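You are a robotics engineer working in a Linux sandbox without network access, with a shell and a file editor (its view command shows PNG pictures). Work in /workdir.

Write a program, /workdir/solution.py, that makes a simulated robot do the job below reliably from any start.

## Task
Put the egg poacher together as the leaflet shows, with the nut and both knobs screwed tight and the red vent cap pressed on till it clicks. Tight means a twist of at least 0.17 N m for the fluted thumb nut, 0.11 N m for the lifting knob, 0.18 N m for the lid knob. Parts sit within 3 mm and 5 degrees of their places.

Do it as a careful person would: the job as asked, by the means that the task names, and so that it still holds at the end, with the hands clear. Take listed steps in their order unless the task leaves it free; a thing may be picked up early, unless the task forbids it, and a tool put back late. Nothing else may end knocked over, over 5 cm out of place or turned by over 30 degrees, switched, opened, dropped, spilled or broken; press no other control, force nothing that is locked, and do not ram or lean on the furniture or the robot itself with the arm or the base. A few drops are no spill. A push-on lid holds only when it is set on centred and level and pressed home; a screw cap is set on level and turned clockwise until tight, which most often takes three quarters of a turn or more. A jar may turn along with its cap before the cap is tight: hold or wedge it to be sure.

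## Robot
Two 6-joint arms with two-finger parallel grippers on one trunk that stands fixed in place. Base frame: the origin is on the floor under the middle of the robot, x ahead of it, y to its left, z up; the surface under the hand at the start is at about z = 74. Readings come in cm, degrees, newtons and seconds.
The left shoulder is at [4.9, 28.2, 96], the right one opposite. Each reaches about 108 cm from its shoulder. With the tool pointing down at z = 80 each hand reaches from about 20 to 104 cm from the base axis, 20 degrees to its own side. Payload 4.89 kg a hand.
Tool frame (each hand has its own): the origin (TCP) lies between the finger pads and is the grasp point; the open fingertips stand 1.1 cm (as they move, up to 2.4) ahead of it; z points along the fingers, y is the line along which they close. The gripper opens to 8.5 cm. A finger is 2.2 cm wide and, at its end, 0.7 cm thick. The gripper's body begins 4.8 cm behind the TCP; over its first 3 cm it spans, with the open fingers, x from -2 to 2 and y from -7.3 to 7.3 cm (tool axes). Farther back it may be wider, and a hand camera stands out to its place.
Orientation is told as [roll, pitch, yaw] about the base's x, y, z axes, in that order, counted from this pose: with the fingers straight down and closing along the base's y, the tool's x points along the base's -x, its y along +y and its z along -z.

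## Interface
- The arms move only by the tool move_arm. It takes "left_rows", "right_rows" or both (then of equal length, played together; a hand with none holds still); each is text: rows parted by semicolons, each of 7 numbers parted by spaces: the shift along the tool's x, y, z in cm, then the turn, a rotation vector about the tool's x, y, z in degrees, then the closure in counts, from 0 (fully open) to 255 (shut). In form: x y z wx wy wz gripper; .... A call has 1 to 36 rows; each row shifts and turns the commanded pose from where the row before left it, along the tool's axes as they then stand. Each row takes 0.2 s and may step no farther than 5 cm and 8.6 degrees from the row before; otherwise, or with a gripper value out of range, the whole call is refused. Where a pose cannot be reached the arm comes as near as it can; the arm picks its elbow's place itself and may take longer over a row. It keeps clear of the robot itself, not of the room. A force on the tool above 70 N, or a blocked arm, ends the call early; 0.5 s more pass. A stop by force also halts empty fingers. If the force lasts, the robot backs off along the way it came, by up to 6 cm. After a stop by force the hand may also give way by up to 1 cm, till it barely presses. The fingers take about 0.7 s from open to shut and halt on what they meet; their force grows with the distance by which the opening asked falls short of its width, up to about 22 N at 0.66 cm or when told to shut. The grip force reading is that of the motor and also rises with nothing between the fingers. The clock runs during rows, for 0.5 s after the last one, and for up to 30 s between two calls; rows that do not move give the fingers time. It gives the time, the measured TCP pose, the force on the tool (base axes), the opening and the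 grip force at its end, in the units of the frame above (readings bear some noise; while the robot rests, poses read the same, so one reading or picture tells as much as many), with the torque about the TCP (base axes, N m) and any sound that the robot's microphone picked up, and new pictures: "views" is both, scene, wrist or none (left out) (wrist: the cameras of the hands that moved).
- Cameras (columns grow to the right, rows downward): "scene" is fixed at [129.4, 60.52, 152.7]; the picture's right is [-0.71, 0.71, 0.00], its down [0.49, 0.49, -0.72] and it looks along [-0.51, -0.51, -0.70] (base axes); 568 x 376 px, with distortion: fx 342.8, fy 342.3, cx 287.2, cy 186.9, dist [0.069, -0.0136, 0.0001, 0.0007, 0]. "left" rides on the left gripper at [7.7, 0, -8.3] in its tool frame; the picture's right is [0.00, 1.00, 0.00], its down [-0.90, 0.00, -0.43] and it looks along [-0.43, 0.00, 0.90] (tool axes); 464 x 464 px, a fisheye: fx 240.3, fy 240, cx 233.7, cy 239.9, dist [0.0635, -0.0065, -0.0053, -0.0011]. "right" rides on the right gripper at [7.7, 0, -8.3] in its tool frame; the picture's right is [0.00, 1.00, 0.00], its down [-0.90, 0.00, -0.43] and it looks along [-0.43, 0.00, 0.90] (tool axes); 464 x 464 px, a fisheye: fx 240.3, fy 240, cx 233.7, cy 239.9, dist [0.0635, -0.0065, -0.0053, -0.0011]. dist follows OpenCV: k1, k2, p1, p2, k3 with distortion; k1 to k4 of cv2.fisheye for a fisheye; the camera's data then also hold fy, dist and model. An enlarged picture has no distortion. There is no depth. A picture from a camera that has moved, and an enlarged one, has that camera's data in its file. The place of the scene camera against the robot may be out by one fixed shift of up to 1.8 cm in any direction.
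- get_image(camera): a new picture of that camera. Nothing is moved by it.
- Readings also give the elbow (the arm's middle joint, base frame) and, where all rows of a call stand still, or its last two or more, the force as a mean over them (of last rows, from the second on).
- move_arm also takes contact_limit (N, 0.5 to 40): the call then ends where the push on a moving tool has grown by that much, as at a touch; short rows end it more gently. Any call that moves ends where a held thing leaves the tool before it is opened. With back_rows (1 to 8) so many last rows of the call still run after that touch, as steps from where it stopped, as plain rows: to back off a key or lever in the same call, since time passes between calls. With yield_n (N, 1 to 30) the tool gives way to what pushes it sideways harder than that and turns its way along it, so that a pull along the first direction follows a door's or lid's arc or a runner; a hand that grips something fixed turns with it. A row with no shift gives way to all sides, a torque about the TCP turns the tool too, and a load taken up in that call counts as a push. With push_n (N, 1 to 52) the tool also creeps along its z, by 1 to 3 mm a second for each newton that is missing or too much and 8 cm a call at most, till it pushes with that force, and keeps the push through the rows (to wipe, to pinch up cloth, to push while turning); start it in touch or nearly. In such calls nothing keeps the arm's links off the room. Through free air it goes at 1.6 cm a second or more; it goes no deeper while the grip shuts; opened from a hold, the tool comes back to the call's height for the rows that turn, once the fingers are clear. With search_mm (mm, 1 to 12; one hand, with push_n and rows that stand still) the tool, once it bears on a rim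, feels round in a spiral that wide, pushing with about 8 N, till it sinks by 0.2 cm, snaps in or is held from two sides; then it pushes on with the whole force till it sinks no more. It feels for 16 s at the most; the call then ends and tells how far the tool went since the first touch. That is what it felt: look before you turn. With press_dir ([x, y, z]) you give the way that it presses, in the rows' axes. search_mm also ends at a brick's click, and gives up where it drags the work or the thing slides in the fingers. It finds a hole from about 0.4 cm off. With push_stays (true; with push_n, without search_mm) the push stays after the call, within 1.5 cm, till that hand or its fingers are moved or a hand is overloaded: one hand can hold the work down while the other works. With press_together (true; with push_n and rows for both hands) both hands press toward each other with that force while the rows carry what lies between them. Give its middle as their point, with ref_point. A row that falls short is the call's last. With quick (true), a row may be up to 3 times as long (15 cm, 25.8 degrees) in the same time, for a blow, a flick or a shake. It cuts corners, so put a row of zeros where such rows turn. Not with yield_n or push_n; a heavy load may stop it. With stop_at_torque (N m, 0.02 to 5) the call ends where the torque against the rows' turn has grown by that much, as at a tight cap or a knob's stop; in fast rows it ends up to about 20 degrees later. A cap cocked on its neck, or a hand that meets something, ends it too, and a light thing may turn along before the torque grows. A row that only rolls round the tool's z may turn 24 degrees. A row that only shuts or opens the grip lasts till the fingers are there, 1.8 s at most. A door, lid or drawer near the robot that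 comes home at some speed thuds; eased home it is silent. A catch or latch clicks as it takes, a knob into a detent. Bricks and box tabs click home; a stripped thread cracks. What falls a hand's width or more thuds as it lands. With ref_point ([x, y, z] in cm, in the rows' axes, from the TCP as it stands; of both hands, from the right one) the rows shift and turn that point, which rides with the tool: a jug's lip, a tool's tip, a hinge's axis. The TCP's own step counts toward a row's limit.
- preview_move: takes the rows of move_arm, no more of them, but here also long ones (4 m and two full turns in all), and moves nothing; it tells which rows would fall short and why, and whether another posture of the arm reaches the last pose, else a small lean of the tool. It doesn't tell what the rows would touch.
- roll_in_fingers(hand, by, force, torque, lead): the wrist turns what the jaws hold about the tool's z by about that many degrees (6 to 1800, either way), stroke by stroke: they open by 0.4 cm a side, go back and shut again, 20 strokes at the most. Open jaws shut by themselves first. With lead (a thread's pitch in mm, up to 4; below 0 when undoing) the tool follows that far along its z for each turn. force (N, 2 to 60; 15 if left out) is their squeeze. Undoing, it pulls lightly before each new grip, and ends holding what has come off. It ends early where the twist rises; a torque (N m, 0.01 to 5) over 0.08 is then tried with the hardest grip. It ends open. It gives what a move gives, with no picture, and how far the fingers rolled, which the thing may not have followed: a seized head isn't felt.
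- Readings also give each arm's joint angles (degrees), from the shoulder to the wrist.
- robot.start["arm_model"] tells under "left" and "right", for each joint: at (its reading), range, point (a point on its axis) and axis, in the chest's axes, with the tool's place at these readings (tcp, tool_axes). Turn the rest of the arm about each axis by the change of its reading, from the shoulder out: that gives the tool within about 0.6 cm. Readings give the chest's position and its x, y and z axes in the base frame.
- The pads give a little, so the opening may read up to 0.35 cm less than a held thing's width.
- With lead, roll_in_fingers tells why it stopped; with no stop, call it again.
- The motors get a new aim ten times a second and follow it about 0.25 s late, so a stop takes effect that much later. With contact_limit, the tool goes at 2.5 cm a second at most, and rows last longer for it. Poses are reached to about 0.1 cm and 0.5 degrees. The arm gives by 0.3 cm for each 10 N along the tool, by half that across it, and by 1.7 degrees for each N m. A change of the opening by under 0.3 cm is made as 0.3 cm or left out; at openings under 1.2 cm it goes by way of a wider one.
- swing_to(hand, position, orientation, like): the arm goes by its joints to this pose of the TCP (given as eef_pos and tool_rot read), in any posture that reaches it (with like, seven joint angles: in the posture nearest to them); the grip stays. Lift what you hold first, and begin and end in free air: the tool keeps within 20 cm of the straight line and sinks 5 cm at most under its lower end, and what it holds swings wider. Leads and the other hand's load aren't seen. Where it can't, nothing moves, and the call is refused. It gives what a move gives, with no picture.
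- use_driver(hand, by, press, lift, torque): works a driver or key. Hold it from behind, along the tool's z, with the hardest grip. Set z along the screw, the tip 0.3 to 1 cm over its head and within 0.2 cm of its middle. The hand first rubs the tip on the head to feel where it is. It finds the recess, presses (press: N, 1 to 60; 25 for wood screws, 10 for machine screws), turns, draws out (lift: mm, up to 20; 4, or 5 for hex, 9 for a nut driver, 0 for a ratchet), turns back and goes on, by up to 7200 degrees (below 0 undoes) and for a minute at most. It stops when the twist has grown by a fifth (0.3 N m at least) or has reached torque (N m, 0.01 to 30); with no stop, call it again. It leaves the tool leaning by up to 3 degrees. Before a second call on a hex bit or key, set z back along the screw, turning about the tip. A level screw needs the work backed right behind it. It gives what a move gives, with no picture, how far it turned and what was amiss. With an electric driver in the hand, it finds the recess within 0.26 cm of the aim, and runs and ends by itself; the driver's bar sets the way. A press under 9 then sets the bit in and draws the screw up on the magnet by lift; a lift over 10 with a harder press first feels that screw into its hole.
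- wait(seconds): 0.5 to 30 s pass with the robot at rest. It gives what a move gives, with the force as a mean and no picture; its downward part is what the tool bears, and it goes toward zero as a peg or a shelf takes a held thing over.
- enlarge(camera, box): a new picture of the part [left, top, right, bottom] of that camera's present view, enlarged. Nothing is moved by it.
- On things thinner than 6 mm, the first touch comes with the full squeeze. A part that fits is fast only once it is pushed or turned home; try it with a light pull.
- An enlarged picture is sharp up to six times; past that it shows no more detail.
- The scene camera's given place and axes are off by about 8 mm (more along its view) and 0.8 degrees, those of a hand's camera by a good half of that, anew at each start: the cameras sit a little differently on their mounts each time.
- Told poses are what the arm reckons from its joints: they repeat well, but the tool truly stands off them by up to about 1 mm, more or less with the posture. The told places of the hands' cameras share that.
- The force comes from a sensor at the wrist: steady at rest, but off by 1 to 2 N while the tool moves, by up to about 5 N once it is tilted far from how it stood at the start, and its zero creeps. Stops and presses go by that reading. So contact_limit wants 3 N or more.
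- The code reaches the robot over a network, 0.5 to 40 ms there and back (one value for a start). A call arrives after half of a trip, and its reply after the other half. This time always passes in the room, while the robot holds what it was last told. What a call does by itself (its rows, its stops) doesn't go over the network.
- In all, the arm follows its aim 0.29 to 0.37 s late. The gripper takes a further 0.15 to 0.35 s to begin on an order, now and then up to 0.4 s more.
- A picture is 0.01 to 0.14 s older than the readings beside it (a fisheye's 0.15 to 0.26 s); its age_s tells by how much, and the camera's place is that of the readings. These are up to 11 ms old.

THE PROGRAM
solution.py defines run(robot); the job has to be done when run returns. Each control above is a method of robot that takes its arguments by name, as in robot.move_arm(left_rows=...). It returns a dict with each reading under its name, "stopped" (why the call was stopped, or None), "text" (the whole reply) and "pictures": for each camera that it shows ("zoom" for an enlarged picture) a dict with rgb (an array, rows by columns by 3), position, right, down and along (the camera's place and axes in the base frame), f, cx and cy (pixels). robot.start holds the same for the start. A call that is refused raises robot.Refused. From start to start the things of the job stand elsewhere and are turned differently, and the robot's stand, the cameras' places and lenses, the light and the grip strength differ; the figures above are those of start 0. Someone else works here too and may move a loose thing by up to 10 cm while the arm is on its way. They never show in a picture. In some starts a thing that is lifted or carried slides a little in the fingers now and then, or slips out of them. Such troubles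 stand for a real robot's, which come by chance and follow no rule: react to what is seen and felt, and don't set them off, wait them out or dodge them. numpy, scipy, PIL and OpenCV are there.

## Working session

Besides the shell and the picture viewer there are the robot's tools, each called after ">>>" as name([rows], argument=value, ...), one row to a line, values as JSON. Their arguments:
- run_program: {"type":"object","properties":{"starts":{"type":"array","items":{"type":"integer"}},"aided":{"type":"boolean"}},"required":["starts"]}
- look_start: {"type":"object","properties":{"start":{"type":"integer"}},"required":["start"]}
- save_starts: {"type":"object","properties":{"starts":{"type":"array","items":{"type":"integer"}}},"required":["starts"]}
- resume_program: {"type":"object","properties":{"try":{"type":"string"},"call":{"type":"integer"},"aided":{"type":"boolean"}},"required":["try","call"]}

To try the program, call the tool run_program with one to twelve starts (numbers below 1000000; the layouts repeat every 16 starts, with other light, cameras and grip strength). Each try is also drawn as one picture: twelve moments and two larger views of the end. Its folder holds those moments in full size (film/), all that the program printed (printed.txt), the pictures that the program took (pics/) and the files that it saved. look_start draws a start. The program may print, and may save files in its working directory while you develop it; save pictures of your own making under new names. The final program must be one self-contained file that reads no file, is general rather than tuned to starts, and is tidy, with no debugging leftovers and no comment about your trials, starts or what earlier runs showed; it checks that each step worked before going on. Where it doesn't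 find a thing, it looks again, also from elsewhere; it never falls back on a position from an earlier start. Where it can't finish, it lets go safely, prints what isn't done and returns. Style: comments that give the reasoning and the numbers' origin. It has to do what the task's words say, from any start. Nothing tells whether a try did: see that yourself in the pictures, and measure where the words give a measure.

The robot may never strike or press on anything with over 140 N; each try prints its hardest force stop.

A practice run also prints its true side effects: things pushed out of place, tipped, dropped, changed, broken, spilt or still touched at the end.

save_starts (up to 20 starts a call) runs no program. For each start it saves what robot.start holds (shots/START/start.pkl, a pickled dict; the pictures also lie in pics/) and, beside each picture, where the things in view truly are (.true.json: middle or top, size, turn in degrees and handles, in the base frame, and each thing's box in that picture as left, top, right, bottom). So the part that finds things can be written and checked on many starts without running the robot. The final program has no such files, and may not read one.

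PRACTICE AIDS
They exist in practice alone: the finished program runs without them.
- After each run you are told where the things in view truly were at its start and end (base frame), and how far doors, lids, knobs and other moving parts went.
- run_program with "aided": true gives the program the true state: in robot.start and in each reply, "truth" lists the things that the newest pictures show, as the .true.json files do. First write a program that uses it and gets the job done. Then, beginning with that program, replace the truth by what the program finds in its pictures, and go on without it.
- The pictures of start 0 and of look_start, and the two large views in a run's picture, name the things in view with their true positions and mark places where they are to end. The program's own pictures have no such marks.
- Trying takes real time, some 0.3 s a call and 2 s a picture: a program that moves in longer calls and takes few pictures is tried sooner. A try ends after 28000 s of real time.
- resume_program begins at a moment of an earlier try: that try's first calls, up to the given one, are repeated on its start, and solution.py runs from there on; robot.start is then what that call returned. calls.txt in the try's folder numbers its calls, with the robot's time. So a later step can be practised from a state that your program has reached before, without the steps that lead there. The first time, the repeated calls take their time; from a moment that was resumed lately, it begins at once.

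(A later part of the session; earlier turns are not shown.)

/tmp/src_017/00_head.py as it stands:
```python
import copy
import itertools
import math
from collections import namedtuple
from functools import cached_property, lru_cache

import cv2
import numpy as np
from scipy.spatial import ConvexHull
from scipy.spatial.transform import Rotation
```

```bash
cd /workdir; cat src/80_job.py
```

```text
# ----------------------------------------------------------------------------
# The job
# ----------------------------------------------------------------------------

# The stud's radius, height over the seat and pitch (cm) are measured; tight (N m) is the task's. The
# trivet and the lid would turn along, so they are pressed down (N) while the thread runs and as it tightens.
Thread = namedtuple("Thread", "radius height pitch tight running_push tightening_push")
# seats are poses in the frame of the part named by on. The part is brought in
# rise cm above its seat and can first touch entry cm above it. It is in if it
# comes to rest between the heights rests: one that is well past its entry slides
# home by itself, and one that goes deeper has caught and swung in the fingers.
Step = namedtuple("Step", "kind on seats rise entry rests thread", defaults=[(-0.35, 0.55), None])


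def any_turn(x, z):
    return [level(x, 0, z, a) for a in ALL_ROUND]


CUP_STEP = Step(CUP, PLATE, [level(0, 0, -2.3, a) @ shift(HOLE_RING) for a in HOLES], 8.0, 3.2)
STEPS = [
    Step(HANDLE, PAN, [HANDLE_SEAT], 4.5, 2.4),
    Step(NUT, PAN, any_turn(13.6, 6.2), 3.5, 0.8, (0.4, 1.0), Thread(0.3, 0.8, 0.11, 0.17, 2, 2)),
    Step(TRIVET, PAN, [level(0, 0, 0.4, a) for a in (0, 120, 240)], 8.5, 6.7),
    Step(PLATE, TRIVET, [level(0, 0, 3.25, a) for a in (0, 90, 180, 270)], 5.5, 3.4),
    Step(LIFTING_KNOB, PLATE, any_turn(0, 1.85), 4.0, 0.8, (0.4, 1.0), Thread(0.395, 0.7, 0.12, 0.11, 8, 18)),
    CUP_STEP, CUP_STEP, CUP_STEP, CUP_STEP,
    Step(LID, PAN, [level(0, 0, 6.3, VENT)], 4.0, 0.9, (-0.35, 0.25)),
    Step(GUARD, LID, any_turn(0, 4.82), 5.0, 2.1),
    Step(LID_KNOB, LID, any_turn(0, 6.02), 4.0, 0.9, (0.3, 1.0), Thread(0.39, 0.88, 0.12, 0.18, 11, 24)),
    Step(CAP, LID, any_turn(6.0, 3.02), 4.0, 1.1, (-0.2, 0.45)),
]
STEP_OF = {step.kind: step for step in STEPS}
SEATED = 0.25            # cm; the task allows 0.3
MOST_SLIDE = 0.45        # cm; a part that has slid farther is set down and taken anew
MOST_SHIFT, MOST_TURN = 0.15, 2.5        # half of what the task allows
SIDE_STEP = 0.12         # cm; about what a chamfer makes up for
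SIDE_STEPS = [(0, 0), (0, 0), (1, 0), (-1, 0), (0, 1), (0, -1), (0, 0), (1, 1), (-1, -1), (1, -1), (-1, 1)]
ROLL_A_ROW = 20          # degrees; 24 are allowed
HARD_GRIP = 3.0          # the cost from which a grip is so strained that the part is better swept nearer
ATTEMPTS = 14           # at one step, counting its checks
TABLE = 74.0             # the stated height; the survey measures it


class Fitter(Handler):
    def place_of(self, kind):
        """Where a part sits in the finished poacher."""
        step = STEP_OF.get(kind)
        return self.place_of(step.on) @ step.seats[0] if step else self.the(PAN).pose

    def goal_of(self, step):
        poses = self.place_of(step.on) @ np.array(step.seats)
        taken = [rider.pose for rider in self.the(step.on).riders if rider.kind is step.kind]
        free = np.array([pose for pose in poses if all(flat_gap(pose, other) > 2 for other in taken)])
        return Goal(free, raised(free, step.rise), [g for g in step.kind.grips if g.fits], step.thread is not None)

    def shut_in(self, kind):
        """The loose parts that this one, in its place, would touch or make hard to grip."""
        later = self.supposing([p for p in self.parts if p.kind is not kind] + [Part(kind, self.place_of(kind))])
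        for part in self.parts:
            if part.loose and part.kind is not kind:
                apart = later.the(kind).distance(apply(part.pose, part.kind.shape.corners)).min()
                if apart < 1.5 or (apart < 15 and later.ease(part) > max(2.5, self.ease(part) + 0.3)):
                    yield part

    def aside(self, part):
        return self.detour(part, part.pose, self.goal_of(STEP_OF[part.kind]))

    def next_move(self, parts, goal):
        """The next move that brings one of parts toward the goal: the part to move,
        the move, and whether it ends at the goal."""
        moves = [(part, move, True) for part in parts if (move := self.direct(part, part.pose, goal))]
        moves = moves or [(part, move, False) for part in parts if (move := self.detour(part, part.pose, goal))]
        if moves:
            return min(moves, key=lambda option: option[1].cost)
        for other in sorted(self.parts, key=lambda other: flat_gap(other.pose, parts[0].pose)):
            if other.loose and other is not parts[0] and flat_gap(other.pose, parts[0].pose) < 30:
                without = self.supposing([part for part in self.parts if part is not other])
                if without.ease(parts[0]) < np.inf and (move := self.aside(other)):
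                    return other, move, False
        return parts[0], self.stand(parts[0], self.takes(parts[0])), False

    def fetch(self, kind, goal):
        """Takes a part with a grip that suits the goal; gives the hand and the pose to go to."""
        for _ in range(8):
            self.put_right()
            part, move, final = self.next_move([part for part in self.parts if part.kind is kind and part.loose], goal)
            self.take(part, move)
            if final:
                return move.hand, move.goal
            self.put_down(move.hand, move.goal)
        raise Trouble(f"the {kind.name} could not be brought within reach")

    def make_room(self, kind):
        """Moves away the loose parts that this one would shut in."""
        for part in list(self.shut_in(kind)):
            if move := self.aside(part):
                self.take(part, move)
                self.put_down(move.hand, move.goal)

    def sweep_in(self):
        """While the handle is still loose, pushes into reach with it what lies too far off."""
        for part in self.parts:
            while (part.loose and part.kind not in (HANDLE, TRIVET) and part.swept < 3
                   and self.ease_alone(part, part.pose) > HARD_GRIP and (goal := self.sweeps(part))):
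                part.swept += 1
                hand, start = self.fetch(HANDLE, goal)
                stroke = goal.entries[self.goal_costs(hand, hand.part, hand.grip, goal).argmin()] @ inv(start)
                self.touch_down(hand, start)
                # It glides just over the table, so as to catch even a flat part.
                hand.line(raised(hand.pose, 0.12 - GIVE[2] * hand.push), still=1)
                hand.line(stroke @ hand.aim, 0.4, contact_limit=2 * TOUCH)
                part.pose, part.lost = stroke @ part.pose, True
                hand.line(shift(*-0.15 * stroke[:3, 3]) @ raised(hand.aim, 0.3), 0.5)
                hand.line(hand.aim @ shift(z=-BACK_OFF))
                self.park(hand, False)
                self.put_right()

    def look_pose(self, hand, kind, hover):
        """From where the hand sees the seat. The handle hides the pins below it and
        the lid the whole pan, so these two are held to one side."""
        if kind is HANDLE:
            poses = np.array([hover @ shift(y=y) for y in (5, -5)])
        elif kind is LID:
            axis = level(*self.the(PAN).pose[:3, 3])
            aside = shift(*(-10 * hover[:3, 0] * [1, 1, 0] + 8 * UP)) @ hover
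            poses = np.array([axis @ turn(z=a) @ inv(axis) @ aside for a in sorted(range(-180, 180, 30), key=abs)])
        else:
            return hover
        costs = self.pose_costs(hand, poses, hand.opening, [hand.part], self.load_of(hand))
        return poses[np.argmin(costs + 0.15 * np.arange(len(poses)))]

    def find_stud(self, hand, thread, seat):
        """A thread must be met within 0.15 cm, so the seat is corrected by a close-up of its stud alone."""
        shape = Shape([stud(thread.radius, 0, thread.height)], floor=-1)
        views = [hand.close_up(apply(seat, shape.corners))]
        found, share = fit(shape, views, search(shape, views, [seat], 0.45, 0.03), np.eye(6, 2) * 0.1, (3, 2.5))
        return found if share > 0.5 else seat

    def insert(self, hand, step, seat):
        """Lines the held part up with its seat by sight, and lowers it in; what catches is tried again."""
        part, kind, base = hand.part, step.kind, self.the(step.on)
        for _ in range(6):
            self.travel(hand, self.look_pose(hand, kind, raised(base.pose @ seat @ hand.hold, step.rise)))
            if self.see_hold(hand) > MOST_SLIDE:
                raise Trouble(f"the {kind.name} has slid in the fingers")
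            before = base.pose
            focus = (base.pose @ seat)[:3, 3] + min(step.entry, 2.4) * UP
            self.measure(hand, base, 1.0, 0, None if step.thread or step.on is PAN else focus)
            if kind is LID:      # the bit of rim in view only shows that the pan is still there
                base.move(before)
            goal = self.find_stud(hand, step.thread, base.pose @ seat) if step.thread else base.pose @ seat
            goal = shift(*part.allowance) @ goal
            if kind in (HANDLE, LID):
                self.travel(hand, raised(goal @ hand.hold, step.rise))
            left = self.lower(hand, goal, step.entry + 0.4)
            if step.rests[0] < left < step.rests[1]:
                return
            self.allow_for_catch(hand)
            hand.line(raised(hand.pose, step.rise - left), 0.5)
        raise Trouble(f"the {kind.name} does not go in")

    def allow_for_catch(self, hand):
        """A wall or a chamfer pushes the hand the way that the part should go. Without
        such a push, the next tries go once more by sight and then a little to each side."""
        part, pushed = hand.part, np.zeros(2) if hand.tare is None else (hand.force - hand.tare)[:2]
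        part.catches += 1
        if np.linalg.norm(pushed) > 1.3 and np.linalg.norm(part.allowance) < 2.5 * SIDE_STEP:
            part.allowance = part.allowance + SIDE_STEP * pushed / np.linalg.norm(pushed)
        else:
            part.allowance = SIDE_STEP * np.array(SIDE_STEPS[part.catches % len(SIDE_STEPS)])

    def free_roll(self, hand, way):
        """How far the wrist can roll from here, clockwise (way 1) or back (-1)."""
        angles = np.arange(5, 340, 5)
        poses = np.array([hand.aim @ turn(z=way * a) for a in angles])
        q, ok = hand.arm.solve(poses)
        # Where the arm has little room already, it is enough not to lose any.
        room = self.arm_room(hand, q, hand.grip.opening, [hand.part])
        ok &= room > min(LEAST_ROOM, room[0] - 0.1)
        return 5 * int(np.argmin(np.r_[ok, False]))

    def regrip(self, hand, tool):
        """Opens, rolls back as far as the wrist can by whole flats, and shuts again about tool."""
        period = hand.part.kind.period or 5
        unloaded = raised(hand.aim, GIVE[2] * hand.push)
        hand.play([unloaded])
        hand.move_fingers(hand.grip.opening)
        hand.tare = None
        angle = self.free_roll(hand, -1) // period * period
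        rows = math.ceil(angle / ROLL_A_ROW)
        hand.play([hand.aim @ turn(z=-angle * k / rows) for k in range(1, rows + 1)], still=1)
        hand.settle(tool_pose(tool, yaw_of(hand.pose)))
        hand.tare, zero = hand.force, hand.torque[2]
        hand.move_fingers(0)
        self.check_hold(hand)
        return zero

    def start_thread(self, hand, thread):
        """The first stroke goes about the part's own axis, however it lies in the fingers."""
        # The fingers centre it between them; any offset seen that way is the camera's error.
        hand.hold = hand.hold @ shift(y=inv(hand.hold)[1, 3])
        axis = level(*hand.held_pose[:3, 3])
        first = raised(hand.aim, GIVE[2] * (hand.push - min(thread.running_push, 5)))
        angles = np.arange(8, self.free_roll(hand, 1), 8)
        hand.play([first] + [axis @ level(0, 0, -thread.pitch * a / 360, -a) @ inv(axis) @ first for a in angles],
                  stop_at_torque=0.12)
        self.check_hold(hand)

    def screw(self, hand, thread):
        """Runs the held nut or knob down its thread, stroke by stroke, and tightens it."""
        part, lift = hand.part, hand.grip.hold[2, 3]
        x, y, height = hand.held_pose[:3, 3] + lift * UP
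        home = (part.base.pose @ part.seat)[2, 3] + lift
        hand.hold = hand.grip.hold
        # Every thread is home within seven turns.
        for _ in range(16):
            zero = self.regrip(hand, (x, y, max(height, home)))
            pressed = raised(hand.aim, -GIVE[2] * thread.running_push)
            angle = self.free_roll(hand, 1)
            angles = np.linspace(0, angle, math.ceil(angle / ROLL_A_ROW) + 1)
            reply = hand.play([pressed] + [pressed @ level(0, 0, thread.pitch * a / 360, a) for a in angles],
                              stop_at_torque=min(0.65 * thread.tight, 0.09))
            height = hand.pose[2, 3]
            if reply["stopped"] or height < home + 0.05:
                if self.free_roll(hand, 1) < 45:
                    zero = self.regrip(hand, (x, y, max(height, home)))
                if self.tighten(hand, thread, zero, (x, y, max(height, home))):
                    if height > home + SEATED + 0.1:
                        self.unscrew(hand, thread)
                        raise Trouble(f"the {part.kind.name} was stuck above its seat")
                    part.fast = True
                    return
        raise Trouble(f"the {part.kind.name} does not get tight")

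    def unscrew(self, hand, thread):
        """Turns the held nut or knob back till it comes off."""
        hand.play([raised(hand.aim, GIVE[2] * hand.push)])
        hand.tare = None
        for _ in range(2):
            hand.call("roll_in_fingers", hand=hand.name, by=-1800, lead=-10 * thread.pitch, force=30)
            if hand.opening < hand.grip.width + 0.3:
                hand.part.part_from_base()
                hand.line(raised(hand.pose, 3), 0.5)
                return

    def tighten(self, hand, thread, zero, tool):
        """Turns on by small steps, reading the twist at rest, till it is well over
        the task's figure: the reading is uncertain by 0.03 N m."""
        aim = raised(hand.aim, GIVE[2] * (hand.push - thread.tightening_push))
        twists = []
        for angle in range(0, 42, 3):
            hand.play([aim @ turn(z=angle)], still=2)
            twists.append(hand.torque[2] - zero)
            if twists[-1] > thread.tight + 0.06:
                return True
        if hand.part.kind is NUT and max(twists) > 0.1:
            return self.wring(hand, thread, tool)
        return max(twists) > thread.tight + 0.035

    def wring(self, hand, thread, tool):
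        """On the smooth nut a weak grip slips little above the task's figure. But the nut creeps on
        under the slipping fingers, by about 1 degree or 0.01 N m for each 300 degrees of theirs.
        The pads relax as soon as the wrist halts, so only the higher readings tell the twist."""
        twists = []
        for _ in range(10):
            zero = self.regrip(hand, tool)
            aim = hand.aim
            for angle in range(15, self.free_roll(hand, 1) + 1, 15):
                hand.play([aim @ turn(z=angle)])
                twists.append(hand.torque[2] - zero)
                crept = 0.01 * 15 * len(twists) / 300
                if len(twists) >= 10 and np.percentile(twists, 80) + crept > thread.tight + 0.04:
                    return True
        return False

    def press_cap(self, cap):
        """Presses the cap home with the shut fingertips, harder by steps, till it snaps on."""
        tip = cap.pose[:3, 3] + (tip_ahead(0) + CAP.shape.corners[:, 2].max()) * UP
        tools = np.array([tool_pose(tip, yaw) for yaw in ALL_ROUND])
        options = [(cost + gap(hand.pose, tool)[1] / 200 + flat_gap(hand.pose, tool) / 50, hand, tool)
                   for hand in self.hands for cost, tool in zip(self.pose_costs(hand, tools, 0, [cap]), tools)]
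        _, hand, tool = min(options, key=lambda option: option[0])
        self.travel(hand, raised(tool, 4), 0)
        hand.settle(raised(tool, 1.8))
        hand.tare, hand.heard = hand.force, ""
        hand.line(raised(tool, -0.2), 0.1, contact_limit=TOUCH)
        # Push fits take up to 45 N, so a cap that bears more without a sound is on already.
        for _ in range(10):
            cap.fast = "snap" in hand.heard or "click" in hand.heard or hand.push > 48
            if cap.fast or hand.pose[2, 3] < tool[2, 3] - 0.6:
                break
            hand.line(raised(hand.aim, -GIVE[2] * min(10, 53 - hand.push)), 0.1, still=2)
        cap.fast &= abs(hand.pose[2, 3] - tool[2, 3]) < SEATED + 0.1
        hand.line(raised(hand.pose, 4), 0.4)
        hand.tare = None

    def install(self, step):
        """Brings a part to its place and leaves it there."""
        if step.kind is HANDLE:
            self.sweep_in()
        if step.kind in (HANDLE, LID):
            self.make_room(step.kind)
        hand, place = self.fetch(step.kind, self.goal_of(step))
        part, base, seat = hand.part, self.the(step.on), inv(self.place_of(step.on)) @ place
        try:
            self.insert(hand, step, seat)
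        except Trouble:
            # A trivet dropped over the pan may land in its place, where a search could hardly tell it from the floor.
            if step.kind is TRIVET and part.lost and flat_gap(part.pose, place) < 12:
                part.pose, part.lost = base.pose @ seat, False
                part.join(base, step.seats[0])
            raise
        part.join(base, seat if step.kind is CUP else step.seats[0])
        if step.thread:
            self.start_thread(hand, step.thread)
            self.screw(hand, step.thread)
        self.leave_seated(hand)

    def leave_seated(self, hand):
        part = hand.part
        self.let_go(hand, raised(hand.pose, BACK_OFF))
        part.pose = part.base.pose @ part.seat

    def best_grip(self, part, poses, spins=False):
        """The hand and grip that can take a seated part through these poses."""
        goal = Goal(poses, raised(poses, BACK_OFF), [g for g in part.kind.grips if g.fits and g.cost < 0.8], spins)
        options = [(self.goal_costs(hand, part, grip, goal).max() + grip.cost + flat_gap(hand.pose, part.pose) / 50,
                    hand, grip) for hand in self.hands for grip in goal.grips]
        cost, hand, grip = min(options, key=lambda option: option[0])
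        if cost == np.inf:
            raise Trouble(f"the {part.kind.name} can't be gripped where it sits")
        return hand, grip

    def finish(self, part):
        """Makes sure that a part sits as it should, and puts right what doesn't."""
        thread = STEP_OF[part.kind].thread
        for _ in range(5):
            correction = self.inspect(part)
            if thread and not part.fast:
                hand, grip = self.best_grip(part, part.pose[None], True)
                self.seize(part, hand, grip)
                hand.tare = hand.force
                self.screw(hand, thread)
                self.leave_seated(hand)
            elif part.kind is CAP and not part.fast:
                self.press_cap(part)
            elif correction:
                self.adjust(part, correction)
            else:
                part.checked = True
                return
        raise Trouble(f"the {part.kind.name} does not sit as it should")

    def see_seated(self, hand, part):
        """Measures a fitted part and what it sits on; gives whether it is there."""
        kind, base, pan = part.kind, part.base, self.the(PAN)
        if self.the(LID).loose:
            self.measure(hand, pan, 1.0)
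        if base is not pan:
            self.measure(hand, base, 1.0, 180 * (kind in (LIFTING_KNOB, LID_KNOB)))
        views = self.views_of(hand, part, 1.0)
        pose, _ = locate(kind, views, part.pose, 0.8, 180 if STEP_OF[kind].thread or kind is TRIVET else 10,
                         DROOPING if kind is HANDLE else UPRIGHT)
        there = shows(part, views, pose) and flat_gap(pose, base.pose @ part.seat) < 0.6
        if there:
            part.pose = level(*pose[:2, 3], part.pose[2, 3], yaw_of(pose))
        return there or part.fast and kind is not CAP        # a tight thread has been felt, and needs no picture

    def inspect(self, part):
        """Looks at a fitted part from above, if need be from two sides. Gives the shift and turn that
        would set it straight, or None if it is. With a knob that is the part which it holds
        fast: tightening may have turned that along."""
        kind, base = part.kind, part.base
        judged = base if kind in (LIFTING_KNOB, LID_KNOB) else part
        point = judged.middle if kind is HANDLE else np.r_[judged.pose[:2, 3], judged.middle[2]]
        hand = self.go_to_see(point, 20 + judged.kind.shape.radius)
        if not (self.see_seated(hand, part)
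                or self.see_seated(self.go_to_see(point, 20 + judged.kind.shape.radius, yaw_of(hand.pose) + 90), part)):
            part.part_from_base()
            part.lost = True
            raise Trouble(f"the {kind.name} is not in its place")
        if kind is CUP and self.correction(base):      # the cup has turned the plate
            self.the(LIFTING_KNOB).checked = False
        if kind in (TRIVET, PLATE, CUP):
            return self.correction(part, base.pose @ part.seat, kind is TRIVET)
        return self.correction(base) if judged is base else None

    def correction(self, part, place=None, shifts=True):
        """The shift and turn that bring a part to its place, or None if they are small.
        A part that hangs in a hole or on a stud can only be turned."""
        place = self.place_of(part.kind) if place is None else place
        off = (place - part.pose)[:2, 3] * shifts
        angle = wrap(yaw_of(place) - yaw_of(part.pose), part.kind.period)
        return (off, angle) if abs(angle) > MOST_TURN or np.linalg.norm(off) > MOST_SHIFT else None

    def adjust(self, part, correction):
        """Grips a seated part, lifts it a little with what hangs on it, and sets it straight."""
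        off, angle = correction
        shares = np.linspace(0, 1, math.ceil(abs(angle) / 15) + 2)
        poses = np.array([shift(*off * k) @ part.pose @ turn(z=angle * k) for k in shares])
        hand, grip = self.best_grip(part, poses)
        tools = poses @ grip.hold
        self.travel(hand, tools[0] @ shift(z=-BACK_OFF), grip.opening)
        self.grasp(hand, part, grip, tools[0])
        lifted = raised(tools, 0.25)
        hand.line(lifted[0], 0.1)
        hand.play([pose for a, b in zip(lifted, lifted[1:]) for pose in straight(a, b, 0.1, 5)], still=1)
        hand.line(tools[-1], 0.1, still=1, contact_limit=TOUCH + 2)
        hand.move_fingers(grip.opening)
        hand.line(raised(hand.pose, BACK_OFF), 0.8)
        judged = part.base if STEP_OF[part.kind].thread else part
        judged.move(poses[-1] @ inv(part.pose) @ judged.pose)

    def to_do(self):
        """The leaflet's steps whose parts have not been seen to sit as they should, each with its part if it is on."""
        joined, steps = [part for part in self.parts if part.base], []
        for step in STEPS:
            part = next((part for part in joined if part.kind is step.kind), None)
            joined = [other for other in joined if other is not part]
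            steps += [(step, part)] * (part is None or not part.checked)
        return steps

    def assemble(self):
        """Works through the leaflet; after any trouble it takes up the first open step again."""
        attempts, fewest = 0, len(STEPS)
        while steps := self.to_do():
            if len(steps) < fewest:
                attempts, fewest = 0, len(steps)
            (step, part), attempts = steps[0], attempts + 1
            if attempts > ATTEMPTS:
                raise Trouble(f"the {step.kind.name} could not be fitted")
            try:
                self.put_right()
                if part and part.base:
                    self.finish(part)
                else:
                    self.install(step)
            except SETBACKS as trouble:
                print(f"Trying again, since {trouble}.")

    def clear_hands(self):
        """Lets go of what is still held, and takes the hands away."""
        for hand in self.hands:
            try:
                self.empty(hand)
                self.rest(hand)
            except Trouble:
                hand.line(hand.aim @ shift(z=-2 * BACK_OFF), contact_limit=2 * TOUCH)


def run(robot):
    fitter = Fitter([Hand(robot, name) for name in ("left", "right")], TABLE)
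    try:
        try:
            fitter.survey()
        except SETBACKS as trouble:
            print(f"Looking over the table again, since {trouble}.")
            fitter.survey()
        fitter.assemble()
        print("The egg poacher is put together.")
    except SETBACKS as trouble:
        print(f"Stopped, since {trouble}. Not done:", ", ".join(step.kind.name for step, _ in fitter.to_do()))
    fitter.clear_hands()
```

```bash
cd /workdir; cat src/00_head.py src/10_geom.py src/20_shape.py src/25_parts.py
```

```text
"""Puts the egg poacher together in the leaflet's order.

The hand cameras first look over the table and are calibrated on one of the parts. Each
part is then found by fitting its shape to the edges in enlarged pictures: before it is
gripped, again in the fingers, and once more in its seat. It is lowered by touch, threads
are turned till the wrist feels the twist, and the cap is pressed till it is heard to snap.
A part that was moved or has fallen is looked for, stood up and taken anew.
"""
import copy
import itertools
import math
from collections import namedtuple
from contextlib import suppress
from functools import cached_property, lru_cache

import cv2
import numpy as np
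from scipy.spatial import ConvexHull
from scipy.spatial.transform import Rotation


# ----------------------------------------------------------------------------
# Poses: 4x4 matrices in the base frame; lengths in cm, angles in degrees
# ----------------------------------------------------------------------------

# The tool's axes at roll = pitch = yaw = 0, as the interface defines them.
TOOL_DOWN = np.diag([-1.0, 1.0, -1.0, 1.0])


def shift(x=0.0, y=0.0, z=0.0):
    T = np.eye(4)
    T[:3, 3] = x, y, z
    return T


def turn(x=0.0, y=0.0, z=0.0):
    """The pose that turns by this rotation vector."""
    T = np.eye(4)
    T[:3, :3] = cv2.Rodrigues(np.radians([x, y, z]))[0]
    return T


def level(x, y, z, yaw=0.0):
    """An upright pose."""
    c, s = math.cos(math.radians(yaw)), math.sin(math.radians(yaw))
    return np.array([[c, -s, 0, x], [s, c, 0, y], [0, 0, 1, z], [0, 0, 0, 1.0]])


def tool_pose(point, yaw, lean=0.0):
    """Fingers down; with lean they point that far toward the heading yaw."""
    return level(*point, yaw) @ turn(y=-lean) @ TOOL_DOWN


def inv(T):
    out = np.eye(4)
    out[:3, :3] = T[:3, :3].T
    out[:3, 3] = -T[:3, :3].T @ T[:3, 3]
    return out


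def raised(poses, height):
    return shift(z=height) @ poses


def apply(T, points):
    return np.asarray(points, float) @ T[:3, :3].T + T[:3, 3]


def nudge(six):
    """The pose of a small shift and rotation vector."""
    return shift(*six[:3]) @ turn(*six[3:])


def six_of(T):
    return np.r_[T[:3, 3], Rotation.from_matrix(T[:3, :3]).as_rotvec(degrees=True)]


def wrap(angle, period=360.0):
    return (angle + period / 2) % period - period / 2


def yaw_of(T):
    """The heading of a part or tool, from its y axis, which a lean leaves alone."""
    return math.degrees(math.atan2(-T[0, 1], T[1, 1]))


def tilt_of(T):
    return math.degrees(math.acos(np.clip(T[2, 2], -1, 1)))


def gap(A, B):
    """How far apart two poses are: (cm, degrees)."""
    d = six_of(inv(A) @ B)
    return np.linalg.norm(d[:3]), np.linalg.norm(d[3:])


def flat_gap(A, B):
    return math.hypot(A[0, 3] - B[0, 3], A[1, 3] - B[1, 3])


# ----------------------------------------------------------------------------
# Shapes: unions of convex solids, plus crisp lines such as the rims of holes
# ----------------------------------------------------------------------------

def ring(radius, z, x=0.0, y=0.0, n=48):
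    a = np.arange(n) * 2 * np.pi / n
    return np.c_[x + radius * np.cos(a), y + radius * np.sin(a), np.full(n, float(z))]


def lathe(profile, x=0.0, y=0.0, n=48):
    """The corners of a turned solid, from its (radius, height) pairs."""
    return np.vstack([ring(r, z, x, y, n) for r, z in profile])


def rod(radius, z0, z1, x=0.0, y=0.0, n=48):
    return lathe([(radius, z0), (radius, z1)], x, y, n)


def rounded(radius, z0, z1, fillet, below=0.0):
    """The profile of a rod whose upper and lower edges are rounded."""
    a = np.radians([0, 22.5, 45, 67.5, 90])
    top = zip(radius - fillet * (1 - np.cos(a)), z1 - fillet * (1 - np.sin(a)))
    foot = zip(radius - below * (1 - np.cos(a)), z0 + below * (1 - np.sin(a)))
    return [*(foot if below else [(radius, z0)]), *top]


def prism(outline, z0, z1):
    return np.array([(x, y, z) for z in (z0, z1) for x, y in outline], float)


def block(x0, x1, y0, y1, z0, z1):
    return prism([(x0, y0), (x1, y0), (x1, y1), (x0, y1)], z0, z1)


def stud(radius, z0, z1, x=0.0):
    """A pin or a threaded stud, with its chamfer."""
    return lathe([(radius, z0), (radius, z1 - 0.12), (radius - 0.11, z1)], x, n=24)


def padded(points, profile):
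    """A polygon with round corners: the profile turned about each of its points."""
    return np.vstack([lathe(profile, x, y, n=24) for x, y, *_ in points])


class Solid:
    """A convex solid: its faces' planes, and the two faces beside each edge.
    windows are upright holes (x, y, top, radius) through which one sees past it."""

    def __init__(self, corners, windows=()):
        self.corners, self.windows = corners, windows
        self.middle = corners.mean(0)
        self.radius = np.linalg.norm(corners - self.middle, axis=1).max()
        hull = ConvexHull(corners)
        faces, (a, k) = hull.equations, np.nonzero(hull.neighbors >= 0)
        b = hull.neighbors[a, k]
        bend = np.einsum("ij,ij->i", faces[a, :3], faces[b, :3])
        keep = (a < b) & (bend < 0.99999)
        a, b, k = a[keep], b[keep], k[keep]
        self.ends = np.c_[hull.simplices[a, (k + 1) % 3], hull.simplices[a, (k + 2) % 3]]
        self.sides = faces[a], faces[b]
        self.crisp = bend[keep] < 0.5          # bent by over 60 degrees
        self.planes = np.unique(faces.round(5), axis=0)

    def edges(self, eye):
        """The outline as seen from eye, and the crisp edges that face it."""
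        a, b = (side[:, :3] @ eye + side[:, 3] > 0 for side in self.sides)
        return self.ends[(a != b) | (self.crisp & a)]

    def hides(self, points, eye, swell=-0.02):
        """Which lines of sight pass through the solid, grown by swell."""
        rays = eye - points
        miss = np.linalg.norm(np.cross(rays, self.middle - points), axis=1) / np.linalg.norm(rays, axis=1)
        hidden = miss < self.radius + 0.3
        for x, y, top, radius in self.windows:
            heights = np.array([np.full(len(points), top), np.maximum(points[:, 2], self.corners[:, 2].min())])
            through = points + rays * ((heights - points[:, 2]) / rays[:, 2])[..., None]
            hidden &= np.hypot(through[..., 0] - x, through[..., 1] - y).max(0) > radius - swell
        at_point = points[hidden] @ self.planes[:, :3].T + self.planes[:, 3] - swell
        slope = rays[hidden] @ self.planes[:, :3].T
        cross = -at_point / np.where(abs(slope) < 1e-9, 1e-9, slope)
        enter = np.where(slope <= -1e-9, cross, 0).max(1)
        leave = np.where(slope > -1e-9, cross, 1).min(1)
        hidden[hidden] = np.maximum(enter, 0) < np.minimum(leave, 1)
        return hidden


class Shape:
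    """What a camera sees of a part. While it stands upright, edges below floor
    are left out, since shadows and the table's reflection blur them."""

    def __init__(self, solids, lines=(), floor=0.05):
        self.solids = [s if isinstance(s, Solid) else Solid(s) for s in solids]
        self.floor = floor
        pieces = [s.corners for s in self.solids] + list(lines)
        self.corners = np.vstack(pieces)
        self.first = np.cumsum([0] + [len(p) for p in pieces])
        loops = [np.arange(a, b) for a, b in zip(self.first[len(solids):], self.first[len(solids) + 1:])]
        self.lines = [np.c_[i, np.roll(i, -1)] for i in loops]
        low, high = self.corners.min(0), self.corners.max(0)
        self.middle, self.radius = (low + high) / 2, max(high - low) / 2

    def edge_points(self, eye, spacing):
        """Points on the edges that face eye, and the edges' directions."""
        ends = np.vstack([s.edges(eye) + i for s, i in zip(self.solids, self.first)] + self.lines)
        a, b = self.corners[ends[:, 0]], self.corners[ends[:, 1]]
        length = np.linalg.norm(b - a, axis=1)
        total = np.cumsum(length)
        at = np.arange(spacing / 2, total[-1], spacing)
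        k = np.searchsorted(total, at)
        along = (b - a)[k] / length[k, None]
        return b[k] - along * (total[k] - at)[:, None], along

    def lowest(self, pose):
        return min(apply(pose, self.corners)[:, 2].min(), pose[2, 3])

    def resting(self, pose, floor):
        """The pose raised or lowered till the shape touches this level."""
        return raised(pose, floor - self.lowest(pose))

    def about_middle(self, x=0.0, y=0.0, z=0.0):
        """The pose that turns the shape about its middle by this rotation vector."""
        return shift(*self.middle) @ turn(x, y, z) @ shift(*-self.middle)

    def unhidden(self, points, eye):
        seen = np.ones(len(points), bool)
        for solid in self.solids:
            seen[seen] = ~solid.hides(points[seen], eye)
        return seen


def tube(r0, r1, z0, z1, x=0.0):
    """A round obstacle: (is round, middle, middle radius, half sizes)."""
    radius, half_wall = ((r0 + r1) / 2, (r1 - r0) / 2) if r0 else (0, r1)
    return np.array([1, x, 0, (z0 + z1) / 2, radius, half_wall, 99, (z1 - z0) / 2]), 0


def box(x0, x1, half_width, z0, z1, yaw=0.0):
    """A square obstacle, told like a round one; yaw turns it about the part's axis."""
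    return np.array([0, (x0 + x1) / 2, 0, (z0 + z1) / 2, 0, (x1 - x0) / 2, half_width, (z1 - z0) / 2]), yaw


def distance_to(body, pose, points):
    """The signed distance of each point from the obstacles that make up a body."""
    best = np.inf
    for (is_round, x, y, z, radius, *half), yaw in body:
        p = apply(inv(pose @ level(0, 0, 0, yaw)), points) - (x, y, z)
        if is_round:
            p[..., 0] = np.hypot(p[..., 0], p[..., 1]) - radius
        out = abs(p) - half
        best = np.minimum(best, np.linalg.norm(np.maximum(out, 0), axis=-1) + np.minimum(out.max(-1), 0))
    return best


# ----------------------------------------------------------------------------
# The parts. Sizes are measured from enlarged pictures. Each part's origin lies
# on its axis at its foot; the handle's is the hole at its inner end.
# ----------------------------------------------------------------------------

FULL_OPENING = 8.52


def tip_ahead(opening):
    """How far the fingertips stand ahead of the TCP: they swing on a 5.75 cm
    link, from the stated 1.1 cm when open to 2.4 cm when shut."""
    return math.sqrt(5.75 ** 2 - (opening / 2 - 0.56) ** 2) - 3.3


# hold is the tool's pose in the part's frame; fits says that the part can be
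# put in its place with this grip, and not only be moved about the table.
Grip = namedtuple("Grip", "hold width opening cost fits")
LEANS = (0, 6, -6, 12, -12, 17, -17, 22, -22, 27, -27, 32, -32, 37, -37, 44, -44, 50)
ROLLS = (0, 8, -8, 15, -15)


def grip_at(tip, heading, lean, width, fits, play=1.6, roll=0.0, cost=0.0):
    """The grip whose fingertips' middle lies at tip. Upright fingers are liked best."""
    hold = level(*tip, heading) @ turn(y=-lean) @ turn(x=roll) @ TOOL_DOWN @ shift(z=-tip_ahead(width))
    return Grip(hold, width, min(width + play, FULL_OPENING), cost + abs(lean) / 25 + abs(roll) / 12, fits)


def pinch(floor, width, headings, fit_lean=-1, x=0.0, rolls=(0,), **more):
    """Grips on an upright piece at x, with the fingertips no lower than floor.
    Leaning fingers reach farther; their lowest corner then stays near the
    piece's axis, so that the pads still cover it."""
    grips = []
    for heading, lean, roll in itertools.product(headings, LEANS, rolls):
        a, way = math.radians(lean), math.radians(heading)
        ahead = np.sign(lean) * (1.1 * math.cos(a) - 1.1 + 0.6 * min(1, abs(lean) / 25))
        rise = 1.1 * abs(math.sin(a)) + width / 2 * abs(math.sin(math.radians(roll)))
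        tip = x + ahead * math.cos(way), ahead * math.sin(way), floor + rise
        grips.append(grip_at(tip, heading, lean, width, abs(lean) <= fit_lean and not roll, roll=roll, **more))
    return grips


def tab_grips():
    """A cup goes into the pan held by the two narrow edges of its tab: between
    tab and pan wall there is no room for a finger. The pads end 0.15 cm outside
    the tab, and can lean only away from the wall. With the camera on the outer
    side the fingers hide most of the cup."""
    grips = []
    for lean in (0, 12, 22):
        a = math.radians(lean)
        tip = 3.45 + 0.3 * math.tan(a) - 1.1 * math.cos(a), 0, 3.2 + 1.3 * math.tan(a) - 1.1 * math.sin(a)
        grips += [grip_at(tip, 0, lean, 1.8, True, 0.8), grip_at(tip, 180, -lean, 1.8, True, 0.8, cost=0.7)]
    return grips


def fallen_grips(kind, pose):
    """Grips on a small part in any attitude; the fingers close along the level. If that
    is across its axis, a turn about that line stands it up. The other grips, and those
    with one side of the pads, are for a part that has rolled against something."""
    height, girth = kind.girth
    toward, grips = math.degrees(math.atan2(pose[1, 2], pose[0, 2])), []
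    for heading in toward + np.arange(0, 360, 30):
        closing = level(0, 0, 0, heading)[:3, 1]
        if abs(closing @ pose[:3, 2]) < 0.15:
            point, width, leans, cost = apply(pose, (0, 0, height)), girth, range(-66, 67, 6), 0
        else:
            middle = apply(pose, kind.shape.middle)
            spread = (apply(pose, kind.shape.corners) - middle) @ closing
            point, width = middle + closing * (spread.max() + spread.min()) / 2, round(np.ptp(spread), 1)
            leans, cost = range(-48, 49, 12), width / kind.shape.radius
        for lean, depth, aside in itertools.product(leans, (1.0, 0.6, 0.3, 0.1), (0, 0.5, -0.5, 0.8, -0.8)):
            hold = inv(pose) @ tool_pose(point, heading, lean) @ shift(aside, 0, depth - tip_ahead(width))
            awkward = abs(lean) / 50 + 1 - depth + 2 * aside ** 2
            grips.append(Grip(hold, width, min(width + 1.6, FULL_OPENING), cost + awkward, False))
    return grips


class Kind:
    """shape is what a camera sees, body what the arms must keep clear of.
    The part looks alike after a turn by period (0: after any turn). A part that
    can fall over has a girth: the height and width at which it is then gripped.
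    includes names another kind that is drawn as a piece of this shape. patches
    are the pieces that each need a close-up, where one would show too little."""

    def __init__(self, name, shape, body, period, grips=(), girth=None, includes=None, patches=None):
        self.name, self.shape, self.body, self.period = name, shape, body, period
        self.grips, self.girth, self.includes = grips, girth, includes
        self.patches = patches or [shape.corners]

    @cached_property
    def marks(self):
        """What shows how the part is turned: the pieces off its axis, if it has any."""
        solids = [s for s in self.shape.solids if math.hypot(*s.middle[:2]) > 1]
        return Shape(solids, floor=self.shape.floor) if solids else self.shape

    @cached_property
    def whole(self):
        """The shape down to its foot, so that all attitudes are judged alike."""
        shape = copy.copy(self.shape)
        shape.floor = -1
        return shape

    @cached_property
    def balls(self):
        """Points that fill the part, each with its depth under the surface."""
        step = max(0.7, self.shape.radius / 6)
        low, high = self.shape.corners.min(0), self.shape.corners.max(0)
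        axes = [np.linspace(a, b, math.ceil((b - a) / step) + 1) for a, b in zip(low, high)]
        points = np.stack(np.meshgrid(*axes), -1).reshape(-1, 3)
        depth = -distance_to(self.body, np.eye(4), points)
        return np.c_[points, np.maximum(depth, 0)][depth > -0.4 * step]


ALL_ROUND = range(0, 360, 15)
FLATS = np.arange(22.5, 360, 45)        # a grip across an eight-sided piece turns it to these headings
ARMS = (90, 210, 330)                   # the trivet's arms, from the handle (leaflet, step 4)
HOLES = (45, 135, 225, 315)             # the plate's holes (steps 5 and 7)
VENT = -90                              # the lid's vent (the view from above)
HOLE_RING = 5.2
HOLE_DISCS = [(*level(0, 0, 0, a)[:2, 0] * HOLE_RING, 0.3, 3.05) for a in HOLES]
HANDLE_OUTLINE = [(-1.08, -1.1), (13, -1.39), (16.68, -0.97), (16.68, 0.97), (13, 1.39), (-1.08, 1.1)]

PAN = Kind(
    "pan",
    Shape([Solid(rod(9.4, 0, 7, n=96), [(0, 0, 7, 9.18)]), block(9.4, 15.2, -1.37, 1.37, 4.15, 4.6),
           stud(0.3, 4.6, 6.1, 11.1), stud(0.29, 4.6, 7.0, 13.6)], [ring(9.18, 7, n=96)], floor=4.2),
    [tube(9.2, 9.6, 0, 7), tube(0, 9.4, 0, 0.4), box(9.4, 15.2, 1.4, 2, 4.6), tube(0, 0.3, 4, 6.1, 11.1),
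     tube(0, 0.3, 4, 7, 13.6)], 360, patches=[ring(9.4, 7), block(9.4, 15.2, -1.4, 1.4, 4.6, 7)])
HANDLE = Kind(
    "handle",
    Shape([prism(HANDLE_OUTLINE, 0, 1.55)],
          [ring(r, 1.55, x, n=24) for r, x in ((0.32, 0), (0.32, 2.5), (0.38, 15.15))]),
    [box(-1.1, 16.7, 1.4, 0, 1.6)], 360,
    # It is fitted with the camera toward its inner end, where it sees the holes and the pins.
    [grip for x, width in ((1.0, 2.25), (5.0, 2.45), (7.5, 2.55), (10.0, 2.65), (13.0, 2.75)) for heading in (0, 180)
     for grip in pinch(0.3, width, [heading], 27 if heading == 0 and 4 < x < 11 else -1, x, ROLLS,
                       cost=abs(x - 5) / 5)])
HANDLE_SEAT = shift(11.1, 0, 4.6)
# The handle hides the bracket that showed how the pan is turned, and takes its place.
HANDLED_PAN = Kind(
    "pan",
    Shape([PAN.shape.solids[0], apply(HANDLE_SEAT, HANDLE.shape.corners[:12])], [ring(9.18, 7, n=96)], floor=4.7),
    PAN.body, 360, includes=HANDLE, patches=[ring(9.4, 7), apply(HANDLE_SEAT, HANDLE.shape.corners)])
NUT = Kind(
    "nut",
    Shape([np.vstack([padded(ring(0.85, 0, n=8), rounded(0.42, 1.35, 2.52, 0.2)), ring(0.8, 1.15)]), rod(0.8, 0, 1.15)],
          [ring(0.42, 0, n=24)]),
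    [tube(0, 1.27, 0, 2.5)], 45, pinch(0.8, 2.45, FLATS, 0, rolls=ROLLS), (1.8, 2.45))
TRIVET = Kind(
    "trivet",
    Shape([apply(turn(z=a), block(0, 9, -0.56, 0.56, 0, 0.38)) for a in ARMS]
          + [lathe([(1.42, 0), (1.42, 0.45), (0.9, 0.72)]), rod(0.9, 0.72, 3.2), stud(0.395, 3.2, 5.8)]),
    [box(0, 9, 0.6, 0, 0.4, a) for a in ARMS] + [tube(0, 0.9, 0, 3.2), tube(0, 0.4, 0, 5.8)], 120,
    pinch(1.1, 1.8, ALL_ROUND, 22))
PLATE = Kind(
    "plate",
    Shape([Solid(rod(8.85, 0, 0.3, n=96), HOLE_DISCS), rod(1.1, 0.3, 1.82)],
          [ring(0.41, 1.82, n=24)] + [ring(r, z, x, y) for x, y, z, r in HOLE_DISCS]),
    [tube(0, 8.85, 0, 0.3), tube(0, 1.1, 0, 1.8)], 90, pinch(0.5, 2.05, FLATS, 22))
LIFTING_KNOB = Kind(
    "lifting knob",
    Shape([padded(ring(0.8, 0, n=6), rounded(0.545, 1.4, 2.52, 0.3)), rod(0.9, 0, 1.4)], [ring(0.52, 0, n=24)]),
    [tube(0, 1.35, 0, 2.5)], 60, pinch(0.8, 2.5, range(0, 360, 60), 0, rolls=ROLLS), (1.85, 2.55))
CUP = Kind(
    "cup",
    Shape([rod(3.4, 2.6, 2.9), lathe([(1.9, 0), (2.9, 2.6)]),
           padded([(x, y) for x in (3.05, 3.15) for y in (-0.74, 0.74)], rounded(0.15, 2.9, 4.8, 0.14))],
          [ring(2.7, 2.9)]),
    [tube(0, 2.4, 0, 1.3), tube(0, 3.0, 1.3, 2.6), tube(0, 3.4, 2.6, 2.9), box(2.9, 3.3, 0.9, 2.9, 4.8)], 360,
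    tab_grips() + pinch(1.5, 6.8, [a for a in ALL_ROUND if abs(wrap(a, 180)) <= 45])
    + pinch(3.2, 0.4, (90, 270), x=3.1, cost=0.5) + pinch(3.1, 1.8, (0, 180), x=3.1, rolls=ROLLS, cost=0.5),
    (2.75, 6.8))
# Likewise the four cups hide the plate's holes.
FILLED_PLATE = Kind(
    "plate",
    Shape(PLATE.shape.solids + [rod(3.4, 0.3, 0.6, x, y) for x, y, *_ in HOLE_DISCS],
          [ring(2.7, 0.6, x, y) for x, y, *_ in HOLE_DISCS]),
    PLATE.body, 90, includes=CUP)
LID = Kind(
    "lid",
    Shape([Solid(rod(9.8, 0.72, 1.06, n=96), [(0, 0, 1.06, 8.7)]), rod(1.29, 3.2, 4.82), stud(0.39, 4.82, 6.9),
           rod(0.9, 2.1, 3.02, 6.0), stud(0.4, 3.02, 4.1, 6.0)], [ring(8.7, 1.06, n=96)]),
    [tube(0, 9.8, 0, 1.1), tube(0, 7, 0, 2.3), tube(0, 4, 0, 3.1), tube(0, 1.3, 0, 4.8), tube(0, 0.4, 0, 6.9),
     tube(0, 0.9, 0, 3, 6.0), tube(0, 0.4, 0, 4.1, 6.0)], 360, pinch(3.45, 2.6, ALL_ROUND, 30))
GUARD = Kind(
    "finger guard",
    Shape([rod(2.79, 0, 0.4), rod(1.1, 0.4, 1.2)], [ring(0.44, z, n=24) for z in (0, 1.2)]),
    [tube(0, 2.8, 0, 0.4), tube(0, 1.1, 0, 1.2)], 0, pinch(0.55, 2.2, ALL_ROUND, 22), (0.2, 5.6))
LID_KNOB = Kind(
    "lid knob",
    Shape([lathe(rounded(1.99, 1.55, 2.98, 0.33, 0.38)), rod(1.07, 0, 1.55)], [ring(0.52, 0, n=24)]),
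    [tube(0, 2, 1.5, 3), tube(0, 1.05, 0, 1.5)], 0, pinch(1.0, 4.0, ALL_ROUND, 0), (2.27, 4.0))
CAP = Kind(
    "vent cap",
    Shape([lathe(rounded(0.895, 0, 1.68, 0.2))], [ring(0.5, 0, n=24)]),
    [tube(0, 0.9, 0, 1.7)], 0,
    pinch(0.4, 1.8, ALL_ROUND, 12) + pinch(0.75, 1.8, range(0, 360, 10), rolls=ROLLS, play=1.2, cost=0.5), (0.85, 1.8))
# The leaflet's origin is the middle of its lower edge; it faces along x and leans back by 30 degrees.
BOARD = shift(z=0.5) @ turn(y=-30)
LEAFLET = Kind(
    "leaflet",
    Shape([apply(BOARD, block(-0.1, 0, -21, 21, 0, 29.7))]),
    [box(-19.3, 0.2, 21, 0, 0.6)], 360)


class Part:
    def __init__(self, kind, pose):
        self.kind, self.pose = kind, pose
        self.base = None             # the part that it sits on, once it is in its place
        self.seat = None             # and that place, in the frame of the base
        self.riders = []             # the parts that sit on it
        self.lost = False            # it has to be looked for
        self.fallen = False          # it lies tilted, or on something else than the table
        self.fast = False            # it is screwed tight or pressed home
        self.checked = False         # it has been seen to sit as it should
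        self.swept = 0               # how often it has been swept nearer
        self.catches = 0             # how often it has caught on its way in
        self.allowance = np.zeros(2)     # and how far to the side it is therefore aimed
        self.misses = []             # the hands, and their poses, with which a grip on it failed

    @property
    def look(self):
        """What it is fitted with in pictures."""
        if any(rider.kind is NUT and rider.fast for rider in self.riders):
            return HANDLED_PAN
        return FILLED_PLATE if sum(rider.kind is CUP for rider in self.riders) == len(HOLES) else self.kind

    @property
    def loose(self):
        return self.base is None and self.kind not in (PAN, LEAFLET)

    @property
    def astray(self):
        """Nothing is known of where it is."""
        return self.lost and self.loose

    def join(self, base, seat):
        self.base, self.seat = base, seat
        base.riders.append(self)

    def part_from_base(self):
        self.base.riders.remove(self)
        self.base, self.fast, self.checked = None, False, False

    def move(self, pose):
        for rider in self.riders:
            rider.move(pose @ inv(self.pose) @ rider.pose)
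        self.pose = pose

    def covers(self, point):
        """Whether the part stands on this spot of the table."""
        return self.distance(np.array([(*point[:2], self.pose[2, 3] + z) for z in (0.15, 1.0)])).min() < 0.3

    def distance(self, points):
        near = distance_to(self.kind.body, self.pose, points)
        if self.kind is LEAFLET:
            near = np.minimum(near, distance_to([box(-0.6, 0.1, 21, 0, 30)], self.pose @ BOARD, points))
        return near

    @property
    def middle(self):
        return apply(self.pose, self.kind.shape.middle)


# The leaflet's list of parts, the largest first.
COUNTS = {PAN: 1, LID: 1, PLATE: 1, TRIVET: 1, HANDLE: 1, CUP: 4,
          GUARD: 1, LID_KNOB: 1, NUT: 1, LIFTING_KNOB: 1, CAP: 1}
# Until the table has been seen, the arms keep out of a block as high as the leaflet.
UNSEEN = Kind("unseen", Shape([block(22, 130, -90, 90, 0, 27)]), [box(22, 130, 90, 0, 27)], 0)
```

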